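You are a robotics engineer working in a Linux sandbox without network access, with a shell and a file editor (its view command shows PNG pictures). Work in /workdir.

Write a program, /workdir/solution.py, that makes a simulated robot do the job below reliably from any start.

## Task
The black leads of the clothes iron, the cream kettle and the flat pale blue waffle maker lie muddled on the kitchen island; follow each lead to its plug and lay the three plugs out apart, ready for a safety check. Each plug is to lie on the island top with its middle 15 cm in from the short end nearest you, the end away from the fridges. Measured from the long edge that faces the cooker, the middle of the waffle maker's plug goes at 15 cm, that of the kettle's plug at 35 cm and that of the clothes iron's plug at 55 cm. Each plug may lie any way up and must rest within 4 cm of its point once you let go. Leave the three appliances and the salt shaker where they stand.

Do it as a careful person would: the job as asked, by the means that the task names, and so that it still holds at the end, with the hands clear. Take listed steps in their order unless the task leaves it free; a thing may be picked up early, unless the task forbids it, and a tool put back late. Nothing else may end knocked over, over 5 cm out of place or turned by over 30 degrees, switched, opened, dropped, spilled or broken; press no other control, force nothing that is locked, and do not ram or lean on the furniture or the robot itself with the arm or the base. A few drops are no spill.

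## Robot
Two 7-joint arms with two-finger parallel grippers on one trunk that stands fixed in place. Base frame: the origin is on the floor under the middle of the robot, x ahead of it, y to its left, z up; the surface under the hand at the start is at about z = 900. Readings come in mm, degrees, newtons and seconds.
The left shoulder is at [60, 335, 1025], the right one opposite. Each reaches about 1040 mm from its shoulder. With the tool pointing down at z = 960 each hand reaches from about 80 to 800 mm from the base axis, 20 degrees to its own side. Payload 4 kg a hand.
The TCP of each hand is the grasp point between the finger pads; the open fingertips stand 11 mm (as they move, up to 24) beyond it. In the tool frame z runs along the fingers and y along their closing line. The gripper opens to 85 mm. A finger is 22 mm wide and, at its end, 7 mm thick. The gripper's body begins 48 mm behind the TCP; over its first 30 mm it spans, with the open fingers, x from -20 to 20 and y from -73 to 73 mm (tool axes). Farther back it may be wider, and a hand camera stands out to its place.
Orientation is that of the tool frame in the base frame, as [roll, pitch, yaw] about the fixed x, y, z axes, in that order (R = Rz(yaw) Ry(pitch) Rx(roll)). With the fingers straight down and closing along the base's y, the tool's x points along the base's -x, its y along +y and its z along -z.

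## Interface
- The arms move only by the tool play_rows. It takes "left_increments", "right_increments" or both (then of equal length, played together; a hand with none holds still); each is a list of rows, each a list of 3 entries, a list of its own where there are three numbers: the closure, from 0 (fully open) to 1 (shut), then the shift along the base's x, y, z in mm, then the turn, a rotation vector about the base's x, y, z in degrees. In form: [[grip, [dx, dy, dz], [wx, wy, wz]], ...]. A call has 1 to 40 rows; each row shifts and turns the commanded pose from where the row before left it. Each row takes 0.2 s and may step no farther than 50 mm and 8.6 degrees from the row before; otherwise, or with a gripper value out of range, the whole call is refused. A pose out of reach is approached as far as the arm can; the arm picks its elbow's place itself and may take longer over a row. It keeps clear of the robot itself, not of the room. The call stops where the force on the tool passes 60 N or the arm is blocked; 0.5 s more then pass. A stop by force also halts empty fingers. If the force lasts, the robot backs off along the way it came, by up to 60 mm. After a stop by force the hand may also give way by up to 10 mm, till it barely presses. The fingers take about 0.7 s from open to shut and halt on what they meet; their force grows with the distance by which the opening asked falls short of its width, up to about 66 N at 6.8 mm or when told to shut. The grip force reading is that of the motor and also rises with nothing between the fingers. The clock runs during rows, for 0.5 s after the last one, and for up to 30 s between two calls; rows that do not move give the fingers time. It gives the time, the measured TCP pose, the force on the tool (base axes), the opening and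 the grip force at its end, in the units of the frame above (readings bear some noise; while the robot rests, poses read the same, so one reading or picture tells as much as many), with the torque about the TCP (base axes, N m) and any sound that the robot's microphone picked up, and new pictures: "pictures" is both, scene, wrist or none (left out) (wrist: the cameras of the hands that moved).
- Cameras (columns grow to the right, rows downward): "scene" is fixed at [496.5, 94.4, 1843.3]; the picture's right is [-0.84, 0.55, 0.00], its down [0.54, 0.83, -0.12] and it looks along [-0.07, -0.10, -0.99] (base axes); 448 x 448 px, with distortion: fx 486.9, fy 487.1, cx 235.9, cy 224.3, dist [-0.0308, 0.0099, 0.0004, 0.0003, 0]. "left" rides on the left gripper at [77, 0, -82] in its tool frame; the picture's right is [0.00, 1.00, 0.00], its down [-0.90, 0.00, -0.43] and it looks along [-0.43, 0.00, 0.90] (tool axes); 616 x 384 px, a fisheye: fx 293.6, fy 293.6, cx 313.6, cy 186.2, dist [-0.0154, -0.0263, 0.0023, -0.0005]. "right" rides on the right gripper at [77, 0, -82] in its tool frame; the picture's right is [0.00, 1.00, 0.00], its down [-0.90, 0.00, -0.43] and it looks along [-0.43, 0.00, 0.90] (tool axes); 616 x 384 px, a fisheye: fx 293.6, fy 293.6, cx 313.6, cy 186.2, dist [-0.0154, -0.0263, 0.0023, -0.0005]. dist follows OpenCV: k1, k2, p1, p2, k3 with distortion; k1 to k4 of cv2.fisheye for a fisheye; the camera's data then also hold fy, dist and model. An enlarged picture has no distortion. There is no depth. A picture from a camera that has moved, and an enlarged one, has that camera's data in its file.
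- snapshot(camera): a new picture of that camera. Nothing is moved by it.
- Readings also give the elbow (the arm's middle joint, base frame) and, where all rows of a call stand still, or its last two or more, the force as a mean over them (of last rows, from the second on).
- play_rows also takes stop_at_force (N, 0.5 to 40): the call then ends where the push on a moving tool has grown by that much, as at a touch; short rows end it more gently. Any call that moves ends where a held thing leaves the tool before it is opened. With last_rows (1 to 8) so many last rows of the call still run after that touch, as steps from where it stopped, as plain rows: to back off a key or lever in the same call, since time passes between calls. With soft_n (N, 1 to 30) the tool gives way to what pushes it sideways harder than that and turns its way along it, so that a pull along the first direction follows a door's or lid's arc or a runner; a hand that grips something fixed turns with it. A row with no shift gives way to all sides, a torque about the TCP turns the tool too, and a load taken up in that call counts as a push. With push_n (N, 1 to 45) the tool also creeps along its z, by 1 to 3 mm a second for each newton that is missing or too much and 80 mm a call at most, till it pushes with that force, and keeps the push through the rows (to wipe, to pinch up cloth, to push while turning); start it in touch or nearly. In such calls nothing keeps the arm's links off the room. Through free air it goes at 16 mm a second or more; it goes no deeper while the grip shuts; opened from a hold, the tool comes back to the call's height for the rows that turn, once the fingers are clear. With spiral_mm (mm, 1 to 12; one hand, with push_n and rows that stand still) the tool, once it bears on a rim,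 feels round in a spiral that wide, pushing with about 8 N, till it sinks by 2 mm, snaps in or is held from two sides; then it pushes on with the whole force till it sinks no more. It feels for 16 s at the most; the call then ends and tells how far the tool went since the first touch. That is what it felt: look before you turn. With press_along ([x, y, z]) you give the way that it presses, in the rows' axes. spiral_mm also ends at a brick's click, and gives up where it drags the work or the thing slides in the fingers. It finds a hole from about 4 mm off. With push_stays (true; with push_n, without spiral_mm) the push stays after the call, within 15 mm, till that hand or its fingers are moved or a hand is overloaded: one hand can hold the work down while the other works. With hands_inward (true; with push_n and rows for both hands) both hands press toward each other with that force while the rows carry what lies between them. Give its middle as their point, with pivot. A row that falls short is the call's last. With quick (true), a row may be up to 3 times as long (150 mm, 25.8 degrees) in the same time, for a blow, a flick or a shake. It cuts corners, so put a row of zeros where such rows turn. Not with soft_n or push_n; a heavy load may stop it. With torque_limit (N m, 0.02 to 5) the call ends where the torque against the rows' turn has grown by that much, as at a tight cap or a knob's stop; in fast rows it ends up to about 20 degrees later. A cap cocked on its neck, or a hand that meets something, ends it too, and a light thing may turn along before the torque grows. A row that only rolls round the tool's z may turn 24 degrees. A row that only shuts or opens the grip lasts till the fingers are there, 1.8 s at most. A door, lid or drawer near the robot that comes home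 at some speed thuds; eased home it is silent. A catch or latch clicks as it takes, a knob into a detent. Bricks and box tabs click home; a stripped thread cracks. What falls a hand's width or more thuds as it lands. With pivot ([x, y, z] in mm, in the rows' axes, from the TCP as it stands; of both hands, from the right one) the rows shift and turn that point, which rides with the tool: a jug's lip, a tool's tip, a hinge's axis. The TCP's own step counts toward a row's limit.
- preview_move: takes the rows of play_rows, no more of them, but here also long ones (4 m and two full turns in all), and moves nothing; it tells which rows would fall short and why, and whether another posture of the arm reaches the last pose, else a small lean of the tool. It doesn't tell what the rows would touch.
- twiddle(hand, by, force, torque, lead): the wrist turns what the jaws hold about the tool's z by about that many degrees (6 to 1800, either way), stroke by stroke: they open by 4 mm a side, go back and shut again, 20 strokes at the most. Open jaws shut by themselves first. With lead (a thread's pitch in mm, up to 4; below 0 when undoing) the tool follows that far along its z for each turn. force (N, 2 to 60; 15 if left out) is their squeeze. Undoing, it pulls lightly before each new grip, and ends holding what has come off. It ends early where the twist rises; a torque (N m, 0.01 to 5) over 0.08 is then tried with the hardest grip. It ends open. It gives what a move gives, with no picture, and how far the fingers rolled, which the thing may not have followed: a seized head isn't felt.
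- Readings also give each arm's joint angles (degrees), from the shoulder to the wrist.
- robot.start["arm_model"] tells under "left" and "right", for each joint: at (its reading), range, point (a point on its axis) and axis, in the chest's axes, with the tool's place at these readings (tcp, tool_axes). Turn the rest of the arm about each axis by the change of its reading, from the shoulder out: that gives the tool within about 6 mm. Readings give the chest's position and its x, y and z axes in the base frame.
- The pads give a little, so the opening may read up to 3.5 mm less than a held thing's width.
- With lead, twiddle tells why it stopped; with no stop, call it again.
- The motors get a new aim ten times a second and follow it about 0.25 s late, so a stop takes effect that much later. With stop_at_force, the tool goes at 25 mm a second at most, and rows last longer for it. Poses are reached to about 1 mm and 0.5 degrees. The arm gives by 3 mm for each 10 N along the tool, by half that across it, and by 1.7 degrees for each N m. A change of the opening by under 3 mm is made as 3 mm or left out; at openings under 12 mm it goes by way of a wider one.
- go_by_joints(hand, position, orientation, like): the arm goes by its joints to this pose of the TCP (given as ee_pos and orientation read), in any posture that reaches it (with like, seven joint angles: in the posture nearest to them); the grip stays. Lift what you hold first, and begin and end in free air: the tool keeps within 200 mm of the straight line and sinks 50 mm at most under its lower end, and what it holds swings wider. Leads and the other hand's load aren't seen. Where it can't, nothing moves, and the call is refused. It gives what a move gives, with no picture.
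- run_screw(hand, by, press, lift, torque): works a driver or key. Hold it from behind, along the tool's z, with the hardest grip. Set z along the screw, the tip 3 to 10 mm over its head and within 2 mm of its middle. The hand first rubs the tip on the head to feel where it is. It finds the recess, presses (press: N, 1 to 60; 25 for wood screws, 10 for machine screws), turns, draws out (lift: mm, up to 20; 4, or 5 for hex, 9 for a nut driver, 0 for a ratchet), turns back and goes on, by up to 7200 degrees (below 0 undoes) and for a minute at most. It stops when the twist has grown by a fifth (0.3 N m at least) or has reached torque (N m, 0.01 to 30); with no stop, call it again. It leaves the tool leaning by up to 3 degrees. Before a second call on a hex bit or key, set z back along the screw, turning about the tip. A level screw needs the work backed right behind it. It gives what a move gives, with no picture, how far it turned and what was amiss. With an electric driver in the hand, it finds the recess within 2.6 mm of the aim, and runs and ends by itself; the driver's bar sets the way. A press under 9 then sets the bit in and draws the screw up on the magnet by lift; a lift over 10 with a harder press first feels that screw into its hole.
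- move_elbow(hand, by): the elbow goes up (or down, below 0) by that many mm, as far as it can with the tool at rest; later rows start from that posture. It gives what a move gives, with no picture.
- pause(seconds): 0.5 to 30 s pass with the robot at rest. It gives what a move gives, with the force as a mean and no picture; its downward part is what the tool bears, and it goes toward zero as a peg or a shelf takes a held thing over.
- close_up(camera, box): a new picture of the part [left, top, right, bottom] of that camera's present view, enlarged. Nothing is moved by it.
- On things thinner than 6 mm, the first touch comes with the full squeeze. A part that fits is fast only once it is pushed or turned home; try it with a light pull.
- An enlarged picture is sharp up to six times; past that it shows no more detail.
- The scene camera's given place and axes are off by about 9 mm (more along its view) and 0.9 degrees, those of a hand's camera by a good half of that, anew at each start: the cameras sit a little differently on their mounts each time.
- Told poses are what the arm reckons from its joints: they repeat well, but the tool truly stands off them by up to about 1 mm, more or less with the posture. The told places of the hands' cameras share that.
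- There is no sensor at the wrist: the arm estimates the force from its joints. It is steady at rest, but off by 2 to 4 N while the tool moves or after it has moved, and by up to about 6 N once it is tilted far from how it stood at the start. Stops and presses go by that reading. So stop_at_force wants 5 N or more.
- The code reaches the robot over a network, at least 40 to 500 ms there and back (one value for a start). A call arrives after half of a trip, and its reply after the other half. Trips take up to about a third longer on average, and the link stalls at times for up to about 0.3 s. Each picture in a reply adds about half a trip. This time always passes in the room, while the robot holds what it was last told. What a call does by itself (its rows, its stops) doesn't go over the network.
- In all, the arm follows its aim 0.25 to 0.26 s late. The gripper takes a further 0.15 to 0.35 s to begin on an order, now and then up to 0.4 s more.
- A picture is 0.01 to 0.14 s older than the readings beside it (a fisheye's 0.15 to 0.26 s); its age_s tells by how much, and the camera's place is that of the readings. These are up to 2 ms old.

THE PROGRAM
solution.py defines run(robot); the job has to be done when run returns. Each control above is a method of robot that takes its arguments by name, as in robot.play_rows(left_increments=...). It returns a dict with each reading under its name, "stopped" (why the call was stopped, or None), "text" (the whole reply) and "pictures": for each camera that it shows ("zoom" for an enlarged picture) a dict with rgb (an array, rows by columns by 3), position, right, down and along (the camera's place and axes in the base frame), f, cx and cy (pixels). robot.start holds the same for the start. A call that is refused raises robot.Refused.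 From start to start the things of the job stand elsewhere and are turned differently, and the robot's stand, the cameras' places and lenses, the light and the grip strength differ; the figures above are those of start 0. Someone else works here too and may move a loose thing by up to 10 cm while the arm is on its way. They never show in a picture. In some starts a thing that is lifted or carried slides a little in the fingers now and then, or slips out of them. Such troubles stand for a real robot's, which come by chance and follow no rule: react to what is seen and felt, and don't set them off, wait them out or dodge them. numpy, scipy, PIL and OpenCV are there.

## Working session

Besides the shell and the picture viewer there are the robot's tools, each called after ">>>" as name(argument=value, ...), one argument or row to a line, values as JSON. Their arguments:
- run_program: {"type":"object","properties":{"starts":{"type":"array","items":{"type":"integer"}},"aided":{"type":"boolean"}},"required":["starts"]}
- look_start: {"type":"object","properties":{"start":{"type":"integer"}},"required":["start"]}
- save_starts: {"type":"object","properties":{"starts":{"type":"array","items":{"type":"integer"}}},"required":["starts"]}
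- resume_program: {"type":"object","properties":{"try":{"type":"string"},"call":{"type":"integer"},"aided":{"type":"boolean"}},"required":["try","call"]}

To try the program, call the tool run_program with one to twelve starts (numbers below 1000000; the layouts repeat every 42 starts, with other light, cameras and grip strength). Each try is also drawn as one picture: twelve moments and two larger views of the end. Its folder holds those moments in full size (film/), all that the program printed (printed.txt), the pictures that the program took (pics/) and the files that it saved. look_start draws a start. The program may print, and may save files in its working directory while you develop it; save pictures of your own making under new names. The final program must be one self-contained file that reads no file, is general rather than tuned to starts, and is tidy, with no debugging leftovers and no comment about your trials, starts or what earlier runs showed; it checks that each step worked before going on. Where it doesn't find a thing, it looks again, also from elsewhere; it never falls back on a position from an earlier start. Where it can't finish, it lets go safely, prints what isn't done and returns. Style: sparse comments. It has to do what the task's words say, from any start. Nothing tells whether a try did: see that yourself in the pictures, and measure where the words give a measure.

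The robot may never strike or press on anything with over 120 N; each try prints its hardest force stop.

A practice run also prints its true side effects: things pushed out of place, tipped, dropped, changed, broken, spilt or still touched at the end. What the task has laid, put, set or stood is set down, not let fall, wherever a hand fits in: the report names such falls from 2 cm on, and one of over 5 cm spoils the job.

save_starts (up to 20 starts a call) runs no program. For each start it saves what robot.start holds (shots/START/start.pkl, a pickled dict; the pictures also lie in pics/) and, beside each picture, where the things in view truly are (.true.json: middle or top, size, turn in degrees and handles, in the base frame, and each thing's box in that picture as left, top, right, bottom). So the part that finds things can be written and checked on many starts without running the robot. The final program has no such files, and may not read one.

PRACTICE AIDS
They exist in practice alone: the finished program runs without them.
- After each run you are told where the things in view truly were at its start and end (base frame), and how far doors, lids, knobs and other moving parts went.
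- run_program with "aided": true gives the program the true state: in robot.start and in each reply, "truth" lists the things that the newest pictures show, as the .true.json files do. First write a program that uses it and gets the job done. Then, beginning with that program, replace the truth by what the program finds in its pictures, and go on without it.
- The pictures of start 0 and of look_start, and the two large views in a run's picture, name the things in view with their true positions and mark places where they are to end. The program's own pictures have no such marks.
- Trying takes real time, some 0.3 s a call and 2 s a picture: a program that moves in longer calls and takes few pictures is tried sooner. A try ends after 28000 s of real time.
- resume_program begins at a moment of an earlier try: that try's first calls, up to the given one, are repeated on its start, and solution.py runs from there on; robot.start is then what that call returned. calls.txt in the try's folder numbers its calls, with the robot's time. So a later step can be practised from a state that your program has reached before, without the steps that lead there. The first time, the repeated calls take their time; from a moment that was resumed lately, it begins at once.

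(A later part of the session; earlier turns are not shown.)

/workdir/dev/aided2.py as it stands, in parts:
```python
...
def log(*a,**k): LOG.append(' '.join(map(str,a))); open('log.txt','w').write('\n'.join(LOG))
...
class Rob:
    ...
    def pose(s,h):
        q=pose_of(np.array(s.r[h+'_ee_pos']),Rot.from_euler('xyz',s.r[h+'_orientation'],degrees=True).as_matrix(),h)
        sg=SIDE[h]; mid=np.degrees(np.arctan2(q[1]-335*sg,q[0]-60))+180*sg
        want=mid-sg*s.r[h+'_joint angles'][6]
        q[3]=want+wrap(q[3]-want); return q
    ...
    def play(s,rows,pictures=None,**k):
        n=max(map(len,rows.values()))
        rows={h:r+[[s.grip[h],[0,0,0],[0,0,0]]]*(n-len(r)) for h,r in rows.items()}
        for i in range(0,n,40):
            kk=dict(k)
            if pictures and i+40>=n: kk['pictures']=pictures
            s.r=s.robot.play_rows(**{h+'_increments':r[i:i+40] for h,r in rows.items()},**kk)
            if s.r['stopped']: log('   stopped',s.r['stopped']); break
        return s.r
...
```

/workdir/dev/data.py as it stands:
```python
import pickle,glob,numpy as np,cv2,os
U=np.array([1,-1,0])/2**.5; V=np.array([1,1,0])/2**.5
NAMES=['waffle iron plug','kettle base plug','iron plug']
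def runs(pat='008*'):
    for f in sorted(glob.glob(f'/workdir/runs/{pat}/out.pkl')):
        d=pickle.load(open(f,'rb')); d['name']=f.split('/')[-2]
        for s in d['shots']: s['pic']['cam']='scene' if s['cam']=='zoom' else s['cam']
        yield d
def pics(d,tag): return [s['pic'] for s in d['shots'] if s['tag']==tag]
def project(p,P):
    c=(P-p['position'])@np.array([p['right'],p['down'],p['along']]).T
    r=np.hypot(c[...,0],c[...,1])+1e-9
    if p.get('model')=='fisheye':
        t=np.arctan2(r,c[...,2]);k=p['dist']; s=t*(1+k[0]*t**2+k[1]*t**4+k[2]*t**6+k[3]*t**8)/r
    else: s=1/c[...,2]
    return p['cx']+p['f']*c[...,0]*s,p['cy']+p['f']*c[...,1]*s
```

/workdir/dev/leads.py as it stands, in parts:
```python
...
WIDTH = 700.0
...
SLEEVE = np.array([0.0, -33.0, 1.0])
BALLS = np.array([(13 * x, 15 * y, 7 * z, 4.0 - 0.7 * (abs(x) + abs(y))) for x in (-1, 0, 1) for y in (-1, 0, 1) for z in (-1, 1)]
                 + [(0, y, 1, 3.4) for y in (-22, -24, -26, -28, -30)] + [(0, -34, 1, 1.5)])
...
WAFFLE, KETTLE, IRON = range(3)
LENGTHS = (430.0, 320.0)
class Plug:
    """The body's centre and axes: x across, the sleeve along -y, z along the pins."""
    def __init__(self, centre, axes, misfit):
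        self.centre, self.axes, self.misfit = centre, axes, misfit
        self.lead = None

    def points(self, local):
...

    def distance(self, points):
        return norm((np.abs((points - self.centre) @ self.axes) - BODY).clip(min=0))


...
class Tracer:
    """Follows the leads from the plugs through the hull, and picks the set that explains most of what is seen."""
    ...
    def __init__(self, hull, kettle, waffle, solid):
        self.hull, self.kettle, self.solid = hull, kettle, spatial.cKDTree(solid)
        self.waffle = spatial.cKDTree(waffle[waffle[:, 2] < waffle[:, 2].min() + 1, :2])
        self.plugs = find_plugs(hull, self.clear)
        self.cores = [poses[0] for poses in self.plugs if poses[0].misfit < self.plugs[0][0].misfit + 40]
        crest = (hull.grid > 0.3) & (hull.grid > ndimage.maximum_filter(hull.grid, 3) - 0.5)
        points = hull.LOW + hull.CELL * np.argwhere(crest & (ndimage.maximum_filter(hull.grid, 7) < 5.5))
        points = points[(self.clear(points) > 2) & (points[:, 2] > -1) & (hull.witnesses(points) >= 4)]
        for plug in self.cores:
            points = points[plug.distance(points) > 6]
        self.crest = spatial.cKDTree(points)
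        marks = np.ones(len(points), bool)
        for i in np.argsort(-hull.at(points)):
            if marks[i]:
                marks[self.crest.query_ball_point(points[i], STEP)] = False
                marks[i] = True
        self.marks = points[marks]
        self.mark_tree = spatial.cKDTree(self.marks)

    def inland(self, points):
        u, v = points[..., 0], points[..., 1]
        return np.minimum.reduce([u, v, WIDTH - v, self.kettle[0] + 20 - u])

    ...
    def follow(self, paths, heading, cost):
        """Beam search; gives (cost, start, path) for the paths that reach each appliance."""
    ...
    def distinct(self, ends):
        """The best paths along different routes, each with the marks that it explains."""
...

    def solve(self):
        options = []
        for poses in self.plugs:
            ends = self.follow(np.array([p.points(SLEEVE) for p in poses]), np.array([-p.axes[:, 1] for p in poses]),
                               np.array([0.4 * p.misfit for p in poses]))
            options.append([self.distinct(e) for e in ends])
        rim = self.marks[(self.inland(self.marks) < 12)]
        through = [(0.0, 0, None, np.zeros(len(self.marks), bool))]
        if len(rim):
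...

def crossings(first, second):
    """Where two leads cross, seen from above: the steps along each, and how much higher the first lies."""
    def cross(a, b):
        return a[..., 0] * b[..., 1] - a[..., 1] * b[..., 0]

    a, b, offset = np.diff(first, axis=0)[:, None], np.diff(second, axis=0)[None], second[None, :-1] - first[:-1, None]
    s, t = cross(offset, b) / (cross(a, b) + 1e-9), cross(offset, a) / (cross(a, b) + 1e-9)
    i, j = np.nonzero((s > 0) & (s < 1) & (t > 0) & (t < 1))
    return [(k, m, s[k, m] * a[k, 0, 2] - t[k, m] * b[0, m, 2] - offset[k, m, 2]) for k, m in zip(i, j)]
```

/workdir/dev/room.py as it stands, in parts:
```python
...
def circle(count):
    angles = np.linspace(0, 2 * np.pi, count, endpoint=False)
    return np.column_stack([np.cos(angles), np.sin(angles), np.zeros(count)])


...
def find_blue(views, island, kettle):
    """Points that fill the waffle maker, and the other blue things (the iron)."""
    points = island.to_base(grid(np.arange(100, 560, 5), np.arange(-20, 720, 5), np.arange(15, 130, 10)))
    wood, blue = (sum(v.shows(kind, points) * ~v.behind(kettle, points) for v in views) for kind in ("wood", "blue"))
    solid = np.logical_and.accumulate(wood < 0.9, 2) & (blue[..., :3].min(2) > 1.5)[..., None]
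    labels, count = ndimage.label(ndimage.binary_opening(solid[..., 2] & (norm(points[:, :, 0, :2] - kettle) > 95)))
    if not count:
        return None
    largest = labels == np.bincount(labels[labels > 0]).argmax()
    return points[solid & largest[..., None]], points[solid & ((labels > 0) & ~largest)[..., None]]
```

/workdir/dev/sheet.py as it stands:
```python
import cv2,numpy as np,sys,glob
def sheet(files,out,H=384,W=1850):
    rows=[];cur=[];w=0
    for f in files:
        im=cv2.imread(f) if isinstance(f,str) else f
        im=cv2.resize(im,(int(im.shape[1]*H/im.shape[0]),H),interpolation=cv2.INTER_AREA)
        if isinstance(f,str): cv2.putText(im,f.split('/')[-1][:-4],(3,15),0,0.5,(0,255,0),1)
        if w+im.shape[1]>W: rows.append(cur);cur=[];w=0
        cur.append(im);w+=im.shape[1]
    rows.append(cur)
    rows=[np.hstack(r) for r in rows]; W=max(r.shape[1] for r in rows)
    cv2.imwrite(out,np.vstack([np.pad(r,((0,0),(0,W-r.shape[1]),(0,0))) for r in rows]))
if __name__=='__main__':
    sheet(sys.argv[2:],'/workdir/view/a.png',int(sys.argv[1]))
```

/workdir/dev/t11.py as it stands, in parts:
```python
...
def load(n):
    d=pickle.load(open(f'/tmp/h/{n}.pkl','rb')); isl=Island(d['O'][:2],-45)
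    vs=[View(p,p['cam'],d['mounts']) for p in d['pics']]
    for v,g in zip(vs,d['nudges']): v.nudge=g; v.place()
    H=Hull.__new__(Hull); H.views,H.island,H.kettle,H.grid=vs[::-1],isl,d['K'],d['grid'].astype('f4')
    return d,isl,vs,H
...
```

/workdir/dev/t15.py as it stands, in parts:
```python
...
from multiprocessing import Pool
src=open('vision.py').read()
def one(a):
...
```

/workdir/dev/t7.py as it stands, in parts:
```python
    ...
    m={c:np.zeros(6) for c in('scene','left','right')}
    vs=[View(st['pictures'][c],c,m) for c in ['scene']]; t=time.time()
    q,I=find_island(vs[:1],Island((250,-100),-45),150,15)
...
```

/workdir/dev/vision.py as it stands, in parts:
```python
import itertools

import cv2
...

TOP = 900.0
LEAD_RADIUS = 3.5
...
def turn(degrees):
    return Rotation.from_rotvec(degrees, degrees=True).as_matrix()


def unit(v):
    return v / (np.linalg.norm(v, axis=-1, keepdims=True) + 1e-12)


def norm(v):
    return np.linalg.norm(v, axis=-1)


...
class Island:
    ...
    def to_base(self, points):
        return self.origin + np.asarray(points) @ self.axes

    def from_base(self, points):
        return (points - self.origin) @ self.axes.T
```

```bash
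cd /workdir/dev; cat > arms.py <<'E'
from leads import *

SIDE = {"left": 1, "right": -1}
DOWN = np.diag([-1.0, 1.0, -1.0])
PARK = {"left": np.array([420.0, 540, 1120, 250, 0, 0]), "right": np.array([420.0, -540, 1120, -75, 0, 0])}
# Balls (x, y, z, radius in tool axes) that cover the fingers, the wrist and the camera.
HAND = np.array([(0, side * y, z, r) for side in (-1, 1) for y, z, r in ((36, 0, 13), (40, -25, 16), (50, -55, 23))]
                + [(0, 0, -75, 32), (0, 0, -115, 45), (0, 0, -160, 48), (0, 0, -220, 48), (0, 0, -300, 55),
                   (77, 0, -82, 27), (50, 0, -110, 25), (58, -28, -165, 28), (58, 28, -165, 28)], float)


def wrap(degrees):
    return (degrees + 180) % 360 - 180


def bearing(v):
    return np.degrees(np.arctan2(v[..., 1], v[..., 0]))


def tool_axes(pose):
    """A pose is x, y, z, the unwrapped yaw, and the lean as a turn about the base's x and y."""
    flat = np.reshape(pose, (-1, 6))
    return (turn(flat[:, [4, 5, 3]] * (1, 1, 0)) @ turn(flat[:, 3:4] * (0, 0, 1)) @ DOWN).reshape(*pose.shape[:-1], 3, 3)


def shoulder(hand):
    return np.array([60.0, 335 * SIDE[hand], 1025])


def middle_yaw(hand, position):
    return bearing(position - shoulder(hand)) + 180 * SIDE[hand]


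def pose_of(hand, position, axes, roll=0.0):
    """The pose with these axes for which the last joint stands nearest to `roll`."""
    pivot = np.cross((0, 0, -1.0), axes[..., 2])
    lean = unit(pivot) * np.degrees(np.arctan2(norm(pivot), -axes[..., 2, 2]))[..., None]
    near = middle_yaw(hand, position) - SIDE[hand] * roll
    yaw = near + wrap(bearing((turn(-lean) @ axes @ DOWN)[..., 0]) - near)
    return np.concatenate([position, yaw[..., None], lean[..., :2]], -1)


def drawn_back(pose, distance):
    return pose - distance * np.concatenate([tool_axes(pose)[..., 2], 0 * pose[..., 3:]], -1)


def strain(hand, pose):
    """0 for poses that the arm takes easily, about 1 at its limits."""
    axes = tool_axes(pose)
    reach = pose[..., :3] - 309.5 * axes[..., 2] - shoulder(hand)
    span, out = norm(reach), unit(reach)
    along = (421 ** 2 - 314 ** 2 + span ** 2) / (2 * span)
    elbow = along[..., None] * out + np.sqrt((421 ** 2 - along ** 2).clip(min=0))[..., None] * unit((0, 0, 1) - out * out[..., 2:])
    forearm = unit(reach - elbow)
    bend, hinge = np.degrees(np.arccos((forearm * axes[..., 2]).sum(-1))), np.cross(forearm, axes[..., 2])
    near = SIDE[hand] * (middle_yaw(hand, pose[..., :3]) - pose[..., 3])
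    roll = np.degrees(np.arctan2((np.cross(hinge, axes[..., 1]) * axes[..., 2]).sum(-1), (hinge * axes[..., 1]).sum(-1)))
    roll = near + wrap(180 + SIDE[hand] * roll - near)
    return np.maximum.reduce([(span - 715) / 15, (bend - 105) / 10, (25 - bend) / 10, (abs(roll) - 155) / 15, 0 * span])


def hand_balls(pose):
    return pose[..., None, :3] + HAND[:, :3] @ np.swapaxes(tool_axes(pose), -1, -2)


def between(poses, count):
    return np.vstack([np.linspace(a, b, count) for a, b in zip(poses, poses[1:])])


def finger_tip(opening):
    """How far the fingertips stand beyond the TCP."""
    return 24 - 13 * (opening / 85) ** 2.2


class Arms:
    def __init__(self, robot):
        self.robot, self.reading = robot, robot.start
        self.closure = {hand: 0.0 for hand in SIDE}

    def pose(self, hand):
        axes = Rotation.from_euler("xyz", self.reading[hand + "_orientation"], degrees=True).as_matrix()
        return pose_of(hand, np.array(self.reading[hand + "_ee_pos"]), axes, self.reading[hand + "_joint angles"][6])

    def still(self, hand, count):
        return [[self.closure[hand], [0, 0, 0], [0, 0, 0]]] * count

    def rows(self, hand, way, step=45.0, swing=8.0):
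        poses = [self.pose(hand)]
        for target in way:
            change = target - poses[-1]
            count = int(np.ceil(max(norm(change[:3]) / step, (abs(change[3]) + norm(change[4:])) / swing, 1)))
            poses.extend(np.linspace(poses[-1], target, count + 1)[1:])
        poses = np.array(poses)
        axes = tool_axes(poses)
        turns = Rotation.from_matrix(axes[1:] @ axes[:-1].transpose(0, 2, 1)).as_rotvec(degrees=True)
        return [[self.closure[hand], shift.tolist(), w.tolist()] for shift, w in zip(np.diff(poses[:, :3], axis=0), turns)]

    def play(self, rows, pictures=None, **options):
        """Returns why the rows were stopped, or None."""
        count = max(map(len, rows.values()))
        rows = {hand + "_increments": own + self.still(hand, count - len(own)) for hand, own in rows.items()}
        for i in range(0, count, 40):
            if pictures and i + 40 >= count:
                options["pictures"] = pictures
            self.reading = self.robot.play_rows(**{name: own[i:i + 40] for name, own in rows.items()}, **options)
            if self.reading["stopped"]:
                log('   stopped', self.reading["stopped"][:150], [self.reading[h + '_force'] for h in SIDE])  #dbg
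                break
        return self.reading["stopped"]

    def move(self, hand, way, step=45.0, swing=8.0, **options):
        return self.play({hand: self.rows(hand, way, step, swing)}, **options)

    def jaws(self, hand, opening):
        self.closure[hand] = float(np.clip(1 - opening / 85, 0, 1))
        self.play({hand: self.still(hand, 2)})
        return self.reading[hand + "_opening"]

    def arrived(self, hand, pose):
        return np.abs(self.pose(hand) - pose).max() < 5

    def unwind(self, hand):
        """The upper arm drifts round its own axis over many moves; this sets it back."""
        joints = self.reading[hand + "_joint angles"]
        if abs(joints[2]) > 65:
            try:
                self.reading = self.robot.go_by_joints(
                    hand=hand, position=self.reading[hand + "_ee_pos"], orientation=self.reading[hand + "_orientation"],
                    like=[float(bearing(self.pose(hand)[:3] - shoulder(hand))), 14, 0, 80, 0, 86, joints[6]])
            except self.robot.Refused:
                pass
            log('   unwind', hand, np.round(joints), np.round(self.reading[hand + "_joint angles"]))  #dbg
E
cat > plan.py <<'E'
from arms import *

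NAMES = ("waffle maker", "kettle", "clothes iron")
GOALS = np.array([(150.0, 150), (150, 350), (150, 550)])
LIFT = 35.0
HOVER = 70.0


def crossings(first, second):
    """Where two curves cross, seen from above: the sense of each crossing and whether the first lies on top."""
    def cross(a, b):
        return a[..., 0] * b[..., 1] - a[..., 1] * b[..., 0]

    a, b, offset = np.diff(first, axis=0)[:, None], np.diff(second, axis=0)[None], second[None, :-1] - first[:-1, None]
    area = cross(a, b) + 1e-9
    s, t = cross(offset, b) / area, cross(offset, a) / area
    i, j = np.nonzero((s >= 0) & (s < 1) & (t >= 0) & (t < 1))
    return np.sign(area[i, j]), s[i, j] * a[i, 0, 2] - t[i, j] * b[0, j, 2] > offset[i, j, 2]


def clasps(first, second):
    sense, above = crossings(first, second)
    return min(abs(sense[above].sum()), abs(sense[~above].sum()))


def winding(plug, heading):
    """How far the lead turns from `heading` on its way to the plug, loops included (its writhe, in degrees)."""
    curve = plug.curve()
    start = curve[0] - 30 * turn([0, 0, heading])[:, 0]
    curve = np.vstack([start - (0, 0, 1e5), start, curve, curve[-1] + (0, 0, 1e5)])
    rays = unit(curve[:, None] - curve[None])
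    a, b, c, d = rays[:-1, :-1], rays[:-1, 1:], rays[1:, 1:], rays[1:, :-1]

    def solid_angle(p, q, r):
        return 2 * np.arctan2((p * np.cross(q, r)).sum(-1), 1 + (p * q + q * r + r * p).sum(-1))

    writhe = np.degrees(np.triu(solid_angle(a, b, c) + solid_angle(a, c, d), 2).sum())
    return writhe + wrap(bearing(plug.axes[:, 1]) - heading - writhe)


class Scene:
    """What a survey found, in the island's axes."""

    def __init__(self, island, solid, plugs, leads, strays):
        self.island, self.plugs, self.leads, self.strays = island, plugs, leads, strays
        self.solid = spatial.cKDTree(solid)
        self.loose = spatial.cKDTree(np.vstack([leads, (0, 0, -1000)]))

    def crowding(self, poses):
        """Above 0 where the hand comes near an appliance, the top or a standing loop; about 1 at a touch."""
        balls = self.island.from_base(hand_balls(poses))
        hard = self.solid.query(balls, distance_upper_bound=90)[0] - HAND[:, 3]
        hard[..., 6:] = np.minimum(hard[..., 6:], balls[..., 6:, 2] - HAND[6:, 3] - 20)
        soft = (self.loose.query(balls[..., 4:, :], distance_upper_bound=70)[0] - HAND[4:, 3]).min(-1)
        return (1 - hard.min(-1) / 22).clip(min=0) ** 2 + 0.15 * (1 - soft / 8).clip(0, 2)

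    def middle(self, kind):
        """The middle of body and pins; the pins' side is known where the plug stands on them."""
        plug = self.plugs[kind]
        standing = plug.axes[2, 2] > 0.5 and plug.centre[2] > 22
        return plug.points(np.array([0, 0, -9.5 * standing]))[:2]

    def error(self, kind):
        return norm(self.middle(kind) - GOALS[kind]) if self.plugs[kind] else np.inf

    def grips(self, kind):
        """Ways to take a plug, by its body or by its sleeve, as (cost, TCP, tool axes, width, opening)."""
        plug = self.plugs[kind]
        x, y, z = plug.axes.T
        level = unit(np.cross(y, (0, 0, 1)))
        bodies = [other.points(BALLS[:, :3] * 1.1) for other in self.plugs if other and other is not plug]
        holds = [(abs(shift) * 0.5, (0, shift, 0), x, 36, 56) for shift in (0, -8, 8, 15)]
        holds += [(14, (0, -13, 0), z, 23, 60), (18, (0, -33, 1), level, 11, 32)]
        found = []
        for cost, local, across, width, opening in holds:
            leads = self.leads[norm(self.leads - plug.points(SLEEVE)) > (22 if width == 11 else 0)]
            others = np.vstack([leads, *bodies, self.strays])
            weight = np.r_[np.ones(len(others) - len(self.strays)), np.full(len(self.strays), 0.25)]
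            spot = plug.points(np.array(local))
            near = norm(others - spot) < 100
            upright = unit((0, 0, -1) + across * across[2])
            for pitch, roll, depth in itertools.product(range(-40, 41, 10), (-8, 0, 8), (13, 7, 2)):
                along = turn(across * pitch) @ upright
                axes = np.column_stack([np.cross(across, along), across, along]) @ turn([roll, 0, 0])
                lean = np.degrees(np.arccos(-axes[2, 2]))
                tip = spot + axes[:, 2] * depth
                floor = tip[2] - 11 * abs(axes[2, 0]) - (opening / 2 + 7) * abs(axes[2, 1])
                if lean > 48 or floor < 2:
                    continue
                a, b, c = ((others[near] - tip) @ axes).T
                pinch = np.minimum.reduce([18 - abs(a), abs(b) - width / 2 + 6, opening / 2 + 14 - abs(b), 7 - c])
                throat = np.minimum(16 - abs(a), -depth - c) * (abs(b) < width / 2)
                risk = max((weight[near] * (pinch.clip(0, 9) ** 2 + 2.5 * throat.clip(0, 6))), default=0)
                total = cost + risk + 0.7 * (13 - depth) + 0.5 * abs(roll) + 0.15 * lean
                found.append((total, tip - axes[:, 2] * finger_tip(width), axes, width, opening))
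        return sorted(found, key=lambda grip: grip[0])

    def ways(self, kind, start, target, obstacles):
        """Paths over the top that keep off the appliances and the other plugs, and within the lead's reach."""
        side = turn([0, 0, 90])[:2, :2] @ unit(target - start)
        beside = [other + d * side for other in obstacles if norm(other - (start + target) / 2) < norm(target - start) / 2 + 70
                  for d in (-85, 85)]
        found = []
        for way in [[start, target]] + [[start, via, target] for via in beside + [(start + target) / 2 - (70, 0)]]:
            points = between(way, 10)
            gaps = [norm(points - other) - 62 for other in obstacles]
            gaps.append(self.solid.query(np.column_stack([points, np.full(len(points), 60)]))[0] - 45)
            if kind != IRON:
                gaps.append(0.92 * (LENGTHS[kind] + 33) - norm(points - self.plugs[kind].lead[-1, :2]))
            gaps.append(np.minimum.reduce([points[:, 0], points[:, 1], WIDTH - points[:, 1]]) - 45)
            squeeze = sum((min(gap[0], 0) - gap.min()).clip(min=0) for gap in gaps)
            if squeeze < 40:
                found.append((0.02 * squeeze ** 2 + 0.015 * norm(np.diff(way, axis=0)).sum(), np.array(way)))
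        return found

    def resting_places(self, kind):
        if kind == IRON:
            return []
        outlet = self.plugs[kind].lead[-1, :2]
        return [outlet + 0.7 * (LENGTHS[kind] + 33) * turn([0, 0, angle])[:2, 0] for angle in range(115, 246, 26)]

    def next_move(self, pending, effort):
        """The first of the series of carries that brings the plugs home with the fewest leads hooked together."""
        kinds = [kind for kind in range(3) if self.plugs[kind]]
        states, done = [(0.0, {kind: self.plugs[kind].curve() for kind in kinds}, frozenset(pending), None)], []
        for height in 200 + 20 * np.arange(5):
            grown = {}
            for cost, curves, away, first in states:
                for kind in kinds:
                    start, rest = curves[kind][-1, :2], [curves[other] for other in kinds if other != kind]
                    pinned = sum((~crossings(curves[kind], curve)[1]).sum() for curve in rest)
                    price = cost + 12 + 2 * min(pinned, 2) + effort[kind] * (1 if first is None else 0.3)
                    for spot, target in enumerate([GOALS[kind]] + self.resting_places(kind)):
                        if norm(target - start) < (60 if spot else 0 if kind in away else np.inf):
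                            continue
                        for toll, way in self.ways(kind, start, target, [curve[-1, :2] for curve in rest]):
                            after = {**curves, kind: np.vstack([curves[kind], np.column_stack([way, np.full(len(way), height)])])}
                            left = away | {kind} if spot else away - {kind}
                            state = price + toll, after, left, first or (kind, way, not spot)
                            score = state[0] + self.muddle(after)
                            key = left, tuple(int(curve[-1, 1]) for curve in after.values()), round(score - state[0])
                            if not left:
                                done.append((score, state[3]))
                            if key not in grown or score + 17 * len(left) < grown[key][0]:
                                grown[key] = score + 17 * len(left), state
            bound = min((score for score, _ in done), default=np.inf)
            states = [state for _, state in sorted(grown.values(), key=lambda entry: entry[0])
                      if state[0] + 14 * max(len(state[2]), 1) < bound][:25]
        return min(done, key=lambda entry: entry[0]) if done else None

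    @staticmethod
    def muddle(curves):
        ends = {kind: np.vstack([curve, (*curve[-1, :2], 500), (-500, GOALS[kind, 1], 500)]) for kind, curve in curves.items()}
        return sum(20 * clasps(curves[a], curves[b]) if b == IRON else 60 * clasps(ends[a], ends[b])
                   for a, b in itertools.combinations(curves, 2))

    def free_spot(self, kind, aim):
        """A spot close to the aim where no lead would lie under the plug."""
        staying = self.leads[spatial.cKDTree(self.plugs[kind].lead[:90]).query(self.leads)[0] > 4]
        if not len(staying):
            return aim
        offsets = np.vstack([(0, 0), 6 * circle(12)[:, :2], 12 * circle(12)[:, :2]])
        gap = spatial.cKDTree(staying[:, :2]).query(aim + offsets)[0]
        return aim + offsets[(0.6 * norm(offsets) + (22 - gap).clip(min=0)).argmin()]

    def spins(self, kind, target):
        """Turns of the plug on its way, with their cost: a lead lies easy in one open bow, and springs back from a curl."""
        spins = np.arange(-300.0, 301, 15)
        plug = self.plugs[kind]
        if kind == IRON or not plug.traced:
            return spins, 0.15 * abs(spins)
        wound = winding(plug, bearing(target - plug.lead[-1, :2]))
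        bow = abs(wound + spins)
        log('   wound %.0f' % wound)  #dbg
        return spins, 0.025 * abs(spins) + 0.25 * (bow - 115).clip(min=0) + 0.08 * (75 - bow).clip(min=0)

    def handling(self, kind, way, grips):
        """The hand and its poses from the grip to the release: (cost, hand, poses, width, opening)."""
        plug, island = self.plugs[kind], self.island
        spins, spin_cost = self.spins(kind, way[-1])
        share = np.r_[0, np.cumsum(norm(np.diff(way, axis=0)))]
        share = (share / max(share[-1], 1e-6))[:, None]
        cost, tcp, axes, width, opening = map(np.array, zip(*grips))
        pick, flip, spin, keep = (a.ravel() for a in np.meshgrid(np.arange(len(grips)), (0, 180), np.arange(len(spins)), (1, 0.5, 0)))
        axes = island.axes.T @ axes[pick] @ turn(flip[:, None] * (0, 0, 1))
        best = None
        for hand in SIDE:
            first = pose_of(hand, island.to_base(tcp[pick]), axes)
            last = first.copy()
            last[:, 3] += spins[spin]
            last[:, 4:] = keep[:, None] * (turn(spins[spin, None] * (0, 0, 1))[:, :2, :2] @ first[:, 4:, None])[..., 0]
            change = island.axes @ tool_axes(last) @ axes.transpose(0, 2, 1) @ island.axes.T
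            attitude = change @ plug.axes
            held = change @ (tcp[pick] - (*self.middle(kind), plug.centre[2]))[..., None]
            last[:, :3] = island.to_base((*way[-1], plug.centre[2]) + held[..., 0])
            roll, pitch = np.degrees(np.arcsin(attitude[:, 2, :2].clip(-1, 1))).T
            total = (cost[pick] + spin_cost[spin] + 0.5 * abs(roll - np.degrees(np.arcsin(plug.axes[2, 0])))
                     + 0.3 * (abs(pitch - 10) - 20).clip(min=0) + 0.05 * norm(last[:, 4:]) + 0.01 * abs(first[:, 3] - PARK[hand][3]))
            ends = np.stack([first, last], 1)
            total += 80 * np.maximum(strain(hand, drawn_back(ends, HOVER)), strain(hand, ends)).max(1)
            short = np.argsort(total)[:2500]
            total[short] += 100 * self.crowding(ends[short]).max(1)
            for i in short[np.argsort(total[short])[:40]]:
                poses = first[i] + share * (last[i] - first[i]) + (0, 0, LIFT, 0, 0, 0)
                poses[:, :2] += (way - way[0] - share * (way[-1] - way[0])) @ island.axes[:2, :2]
                poses = np.vstack([first[i], poses, last[i]])
                swept = between([drawn_back(first[i], HOVER), *poses, drawn_back(last[i], HOVER)], 8)
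                score = total[i] + 80 * strain(hand, swept).max() + 100 * self.crowding(swept).max()
                if best is None or score < best[0]:
                    best = score, hand, poses, width[pick[i]], opening[pick[i]]
        return best
E
python - <<'E'
s=open('leads.py').read()
s=s[:s.index("\n\ndef crossings")]
s=s.replace("""        self.lead = None
""","""        self.lead, self.traced = None, False
""")
s=s.replace("""    def distance(self, points):""","""    def curve(self):
        \"\"\"The lead from its far end to the plug's centre.\"\"\"
        return np.vstack([self.lead[::2][::-1], self.centre])

    def distance(self, points):""")
old=s[s.index("    def solve(self):"):]
s=s.replace(old,'''    def routes(self, poses):
        """For each appliance, the likely routes from this plug; a straight line stands in where none is found."""
        sleeves = np.array([pose.points(SLEEVE) for pose in poses])
        ends = self.follow(sleeves, np.array([-pose.axes[:, 1] for pose in poses]), np.array([0.4 * pose.misfit for pose in poses]))
        outlets = (self.waffle.data[self.waffle.query(sleeves[0, :2])[1]], self.kettle - (90, 0), (0, sleeves[0, 1]))
        return [self.distinct(found) + [(110 + 0.4 * poses[0].misfit, 0, np.array([sleeves[0], (*outlet, 5)]), self.nothing)]
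                for found, outlet in zip(ends, outlets)]

    def solve(self):
        """Every way to name the plugs: (cost, the three plugs, the stretch of lead that only passes through)."""
        options = [self.routes(poses) for poses in self.plugs] + [[[(200.0, 0, None, self.nothing)]] * 3] * 3
        rim = self.marks[self.inland(self.marks) < 12]
        through = [(0.0, 0, np.zeros((0, 3)), self.nothing)]
        if len(rim):
            ends = self.follow(np.repeat(rim, 16, 0), np.tile(circle(16), (len(rim), 1)), np.zeros(16 * len(rim)))
            through += self.distinct([(cost, 0, path) for cost, _, path in ends[IRON]])
        results = []
        for picks in itertools.permutations(range(max(len(self.plugs), 3)), 3):
            found = [self.plugs[i] if i < len(self.plugs) else None for i in picks]
            if any(norm(a[0].centre - b[0].centre) < 22 for a, b in itertools.combinations(filter(None, found), 2)):
                continue
            sets = [options[i][kind] for kind, i in enumerate(picks)] + [through]
            covers = [np.array([route[3] for route in routes], np.float32) for routes in sets]
            index = np.ix_(*[range(len(routes)) for routes in sets])
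            total = sum((np.array([route[0] for route in routes]) - 1.5 * cover.sum(1))[i] for routes, cover, i in zip(sets, covers, index))
            for a, b in itertools.combinations(range(4), 2):
                total = total + 2.5 * (covers[a] @ covers[b].T)[index[a], index[b]]
            chosen = [routes[i] for routes, i in zip(sets, np.unravel_index(total.argmin(), total.shape))]
            plugs = [poses and copy.copy(poses[route[1]]) for poses, route in zip(found, chosen)]
            for plug, route in zip(plugs, chosen):
                if plug:
                    plug.lead, plug.traced = route[2], len(route[2]) > 2
            results.append((float(total.min()), plugs, chosen[3][2]))
        return sorted(results, key=lambda result: result[0])
''').replace("        self.mark_tree = spatial.cKDTree(self.marks)\n","        self.mark_tree, self.nothing = spatial.cKDTree(self.marks), np.zeros(len(self.marks), bool)\n")
open('leads.py','w').write(s)
s=open('vision.py').read()
s=s.replace("import itertools\n","import copy\nimport itertools\n").replace("TOP = 900.0","log = print  #dbg\nTOP = 900.0")
open('vision.py','w').write(s)
E
cat > t16.py <<'E'
from t11 import *
from plan import *
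np.set_printoptions(linewidth=200,suppress=True,precision=0)
a=np.linspace(0,np.radians(200),40); p=Plug(np.zeros(3),turn([0,0,200-90]),0); c=np.c_[60*np.sin(a),60-60*np.cos(a),0*a]; p.centre=c[-1]+p.axes[:,1]*20; p.lead=c[::-1]; print('test 200:',winding(p,0))
for n in sys.argv[1:]:
    d,isl,vs,H=load(n); tr=Tracer(H,isl.from_base(np.r_[d['K'],0])[:2],d['w'],d['solid']); _,plugs,thr=tr.solve()[0]
    leads=np.vstack([p.lead for p in plugs]+[thr]); st=tr.marks[spatial.cKDTree(leads).query(tr.marks)[0]>7]
    S=Scene(isl,d['solid'],plugs,leads,st); t=time.time(); G=[S.grips(k) for k in range(3)]; t1=time.time()
    sc,(k,way,home)=S.next_move([k for k in range(3) if S.error(k)>22],[g[0][0] for g in G]); t2=time.time()
    print(n,[(int(g[0][0]),g[0][3]) for g in G],'wound',[int(winding(plugs[k],bearing(GOALS[k]-plugs[k].lead[-1,:2]))) for k in(0,1)],'score %.0f'%sc,'WKI'[k],home,way.tolist() if 0 else way.ravel())
    h=S.handling(k,way,G[k][:60]); print('    %.0f'%h[0],h[1],h[2][0],h[2][-1],h[3],'%.1f %.1f %.1f'%(t1-t,t2-t1,time.time()-t2))
E
sed -i 's/^        for a,b in ((0,0).*$/        for a,b in ():/' t11.py; export OMP_NUM_THREADS=1; python t16.py 4s0 22s0 23s0 24s0 26s0 29s0 32s0 38s0 29s3
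```

```text
test 200: 199.99999999999994
4s0 [(0, 36), (21, 11), (16, 36)] wound [134, 83] score 94 K True [210. 395. 150. 350.]
   wound 83
    24 left [681.  52. 944. 215.  11. -16.] [609.  63. 933. 215.   0.  -0.] 11 0.2 2.3 0.2
22s0 [(0, 36), (4, 36), (0, 36)] wound [267, 443] score 105 W True [317. 133. 150. 150.]
   wound 267
    12 right [ 511. -260.  938. -122.  -12.    0.] [ 407. -129.  938. -287.   11.    3.] 36 0.1 1.7 0.6
23s0 [(1, 36), (10, 36), (0, 36)] wound [375, -334] score 105 I True [204. 439. 150. 550.]
    3 left [718. 106. 939. 155.  -3. -10.] [758. 222. 939. 155.  -3. -10.] 36 0.1 2.0 0.2
24s0 [(0, 36), (18, 11), (7, 36)] wound [28, 129] score 72 W True [196. 236. 150. 150.]
   wound 28
    2 left [535. -68. 934. 178.   1.  -0.] [442. -96. 934. 223.   1.   1.] 36 0.1 1.0 0.2
26s0 [(0, 36), (61, 36), (0, 36)] wound [90, -170] score 105 I True [204. 474. 150. 550.]
    5 left [708.  96. 940. 237.  -3.  -5.] [724. 188. 940. 237.  -3.  -5.] 36 0.1 1.7 0.2
29s0 [(7, 36), (3, 36), (0, 36)] wound [-230, -92] score 132 I True [290. 502. 150. 550.]
    9 left [854.  52. 938. 196.   9. -39.] [789. 186. 938. 196.   9. -39.] 36 0.2 2.7 0.4
32s0 [(0, 36), (16, 36), (21, 36)] wound [179, 156] score 139 W True [243. 272. 150. 150.]
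   wound 179
    3 right [ 629. -112.  938.  -31.    1.   -1.] [ 477. -128.  938. -106.   -0.   -1.] 36 0.2 3.3 0.3
38s0 [(0, 36), (0, 36), (0, 36)] wound [163, -43] score 85 K True [178. 292. 150. 350.]
   wound -43
    3 left [597. -50. 940. 268. -10.   1.] [618.  10. 940. 238.  -0.   0.] 36 0.2 2.6 0.3
29s3 [(2, 36), (3, 36), (18, 11)] wound [-570, -66] score 52 W True [156. 288. 150. 150.]
   wound -571
    75 right [ 614.   -5.  933. -262.   18.    9.] [516. -98. 933.  -7.   4. -20.] 36 0.1 0.7 0.2
```

```bash
cd /workdir; ls -la . dev runs; wc -l dev/*.py
```

```text
.:
total 44
drwxr-xr-x  8 agent agent 4096 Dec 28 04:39 .
drwxr-xr-x 22 root  root  4096 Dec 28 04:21 ..
drwxr-xr-x  2 agent agent 4096 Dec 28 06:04 dev
drwxr-xr-x  2 agent agent 4096 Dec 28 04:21 pics
drwxr-xr-x 15 agent agent 4096 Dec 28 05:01 runs
drwxr-xr-x 44 agent agent 4096 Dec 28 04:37 shots
-rw-r--r--  1 agent agent 9305 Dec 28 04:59 solution.py
drwxr-xr-x  3 agent agent 4096 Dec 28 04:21 start0
drwxr-xr-x  2 agent agent 4096 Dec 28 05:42 view

dev:
total 192
drwxr-xr-x 2 agent agent  4096 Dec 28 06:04 .
drwxr-xr-x 8 agent agent  4096 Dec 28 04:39 ..
-rw-r--r-- 1 agent agent  8464 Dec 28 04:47 aided1.py
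-rw-r--r-- 1 agent agent  9305 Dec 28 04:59 aided2.py
-rw-r--r-- 1 agent agent  6054 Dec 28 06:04 arms.py
-rw-r--r-- 1 agent agent   542 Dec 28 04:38 common.py
-rw-r--r-- 1 agent agent   818 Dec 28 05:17 data.py
-rw-r--r-- 1 agent agent   430 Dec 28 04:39 l2.py
-rw-r--r-- 1 agent agent 12453 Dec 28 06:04 leads.py
-rw-r--r-- 1 agent agent   623 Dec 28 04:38 list.py
-rw-r--r-- 1 agent agent   490 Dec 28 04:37 mont.py
-rw-r--r-- 1 agent agent  2566 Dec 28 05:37 optview.py
-rw-r--r-- 1 agent agent 12653 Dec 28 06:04 plan.py
-rw-r--r-- 1 agent agent   914 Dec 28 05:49 prep.py
-rw-r--r-- 1 agent agent  4178 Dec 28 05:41 room.py
-rw-r--r-- 1 agent agent   709 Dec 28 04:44 sheet.py
-rw-r--r-- 1 agent agent  1001 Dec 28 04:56 t1.py
-rw-r--r-- 1 agent agent  1737 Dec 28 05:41 t10.py
-rw-r--r-- 1 agent agent  2229 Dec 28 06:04 t11.py
-rw-r--r-- 1 agent agent   632 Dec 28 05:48 t12.py
-rw-r--r-- 1 agent agent   583 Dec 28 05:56 t13.py
-rw-r--r-- 1 agent agent   767 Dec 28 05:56 t14.py
-rw-r--r-- 1 agent agent  1472 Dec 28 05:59 t15.py
-rw-r--r-- 1 agent agent  1095 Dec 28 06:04 t16.py
-rw-r--r-- 1 agent agent   866 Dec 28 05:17 t2.py
-rw-r--r-- 1 agent agent   835 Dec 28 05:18 t3.py
-rw-r--r-- 1 agent agent  1773 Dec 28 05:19 t4.py
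-rw-r--r-- 1 agent agent   627 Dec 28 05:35 t5.py
-rw-r--r-- 1 agent agent   529 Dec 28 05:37 t6.py
-rw-r--r-- 1 agent agent  1873 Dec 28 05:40 t7.py
-rw-r--r-- 1 agent agent   729 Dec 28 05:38 t8.py
-rw-r--r-- 1 agent agent  1576 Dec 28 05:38 t9.py
-rw-r--r-- 1 agent agent 11986 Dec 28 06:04 vision.py
-rw-r--r-- 1 agent agent   777 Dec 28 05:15 zs.py

runs:
total 60
drwxr-xr-x 15 agent agent 4096 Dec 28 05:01 .
drwxr-xr-x  8 agent agent 4096 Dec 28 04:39 ..
drwxr-xr-x  3 agent agent 4096 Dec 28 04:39 004_start20
drwxr-xr-x  4 agent agent 4096 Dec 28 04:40 005_start0
drwxr-xr-x  4 agent agent 4096 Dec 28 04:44 006_start0
drwxr-xr-x  4 agent agent 4096 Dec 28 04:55 007_start0
drwxr-xr-x  4 agent agent 4096 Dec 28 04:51 007_start1
drwxr-xr-x  4 agent agent 4096 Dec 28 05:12 008_start22
drwxr-xr-x  4 agent agent 4096 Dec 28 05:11 008_start23
drwxr-xr-x  4 agent agent 4096 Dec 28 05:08 008_start24
drwxr-xr-x  4 agent agent 4096 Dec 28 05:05 008_start26
drwxr-xr-x  4 agent agent 4096 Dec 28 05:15 008_start29
drwxr-xr-x  4 agent agent 4096 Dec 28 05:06 008_start32
drwxr-xr-x  4 agent agent 4096 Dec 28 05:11 008_start38
drwxr-xr-x  4 agent agent 4096 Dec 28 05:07 008_start4
  151 dev/aided1.py
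  162 dev/aided2.py
  132 dev/arms.py
   14 dev/common.py
   16 dev/data.py
    4 dev/l2.py
  208 dev/leads.py
   12 dev/list.py
   11 dev/mont.py
   47 dev/optview.py
  211 dev/plan.py
   12 dev/prep.py
   81 dev/room.py
   14 dev/sheet.py
   18 dev/t1.py
   24 dev/t10.py
   37 dev/t11.py
   10 dev/t12.py
    8 dev/t13.py
   12 dev/t14.py
   20 dev/t15.py
   11 dev/t16.py
   15 dev/t2.py
   17 dev/t3.py
   27 dev/t4.py
   16 dev/t5.py
   13 dev/t6.py
   30 dev/t7.py
   14 dev/t8.py
   20 dev/t9.py
  243 dev/vision.py
   13 dev/zs.py
 1623 total
```

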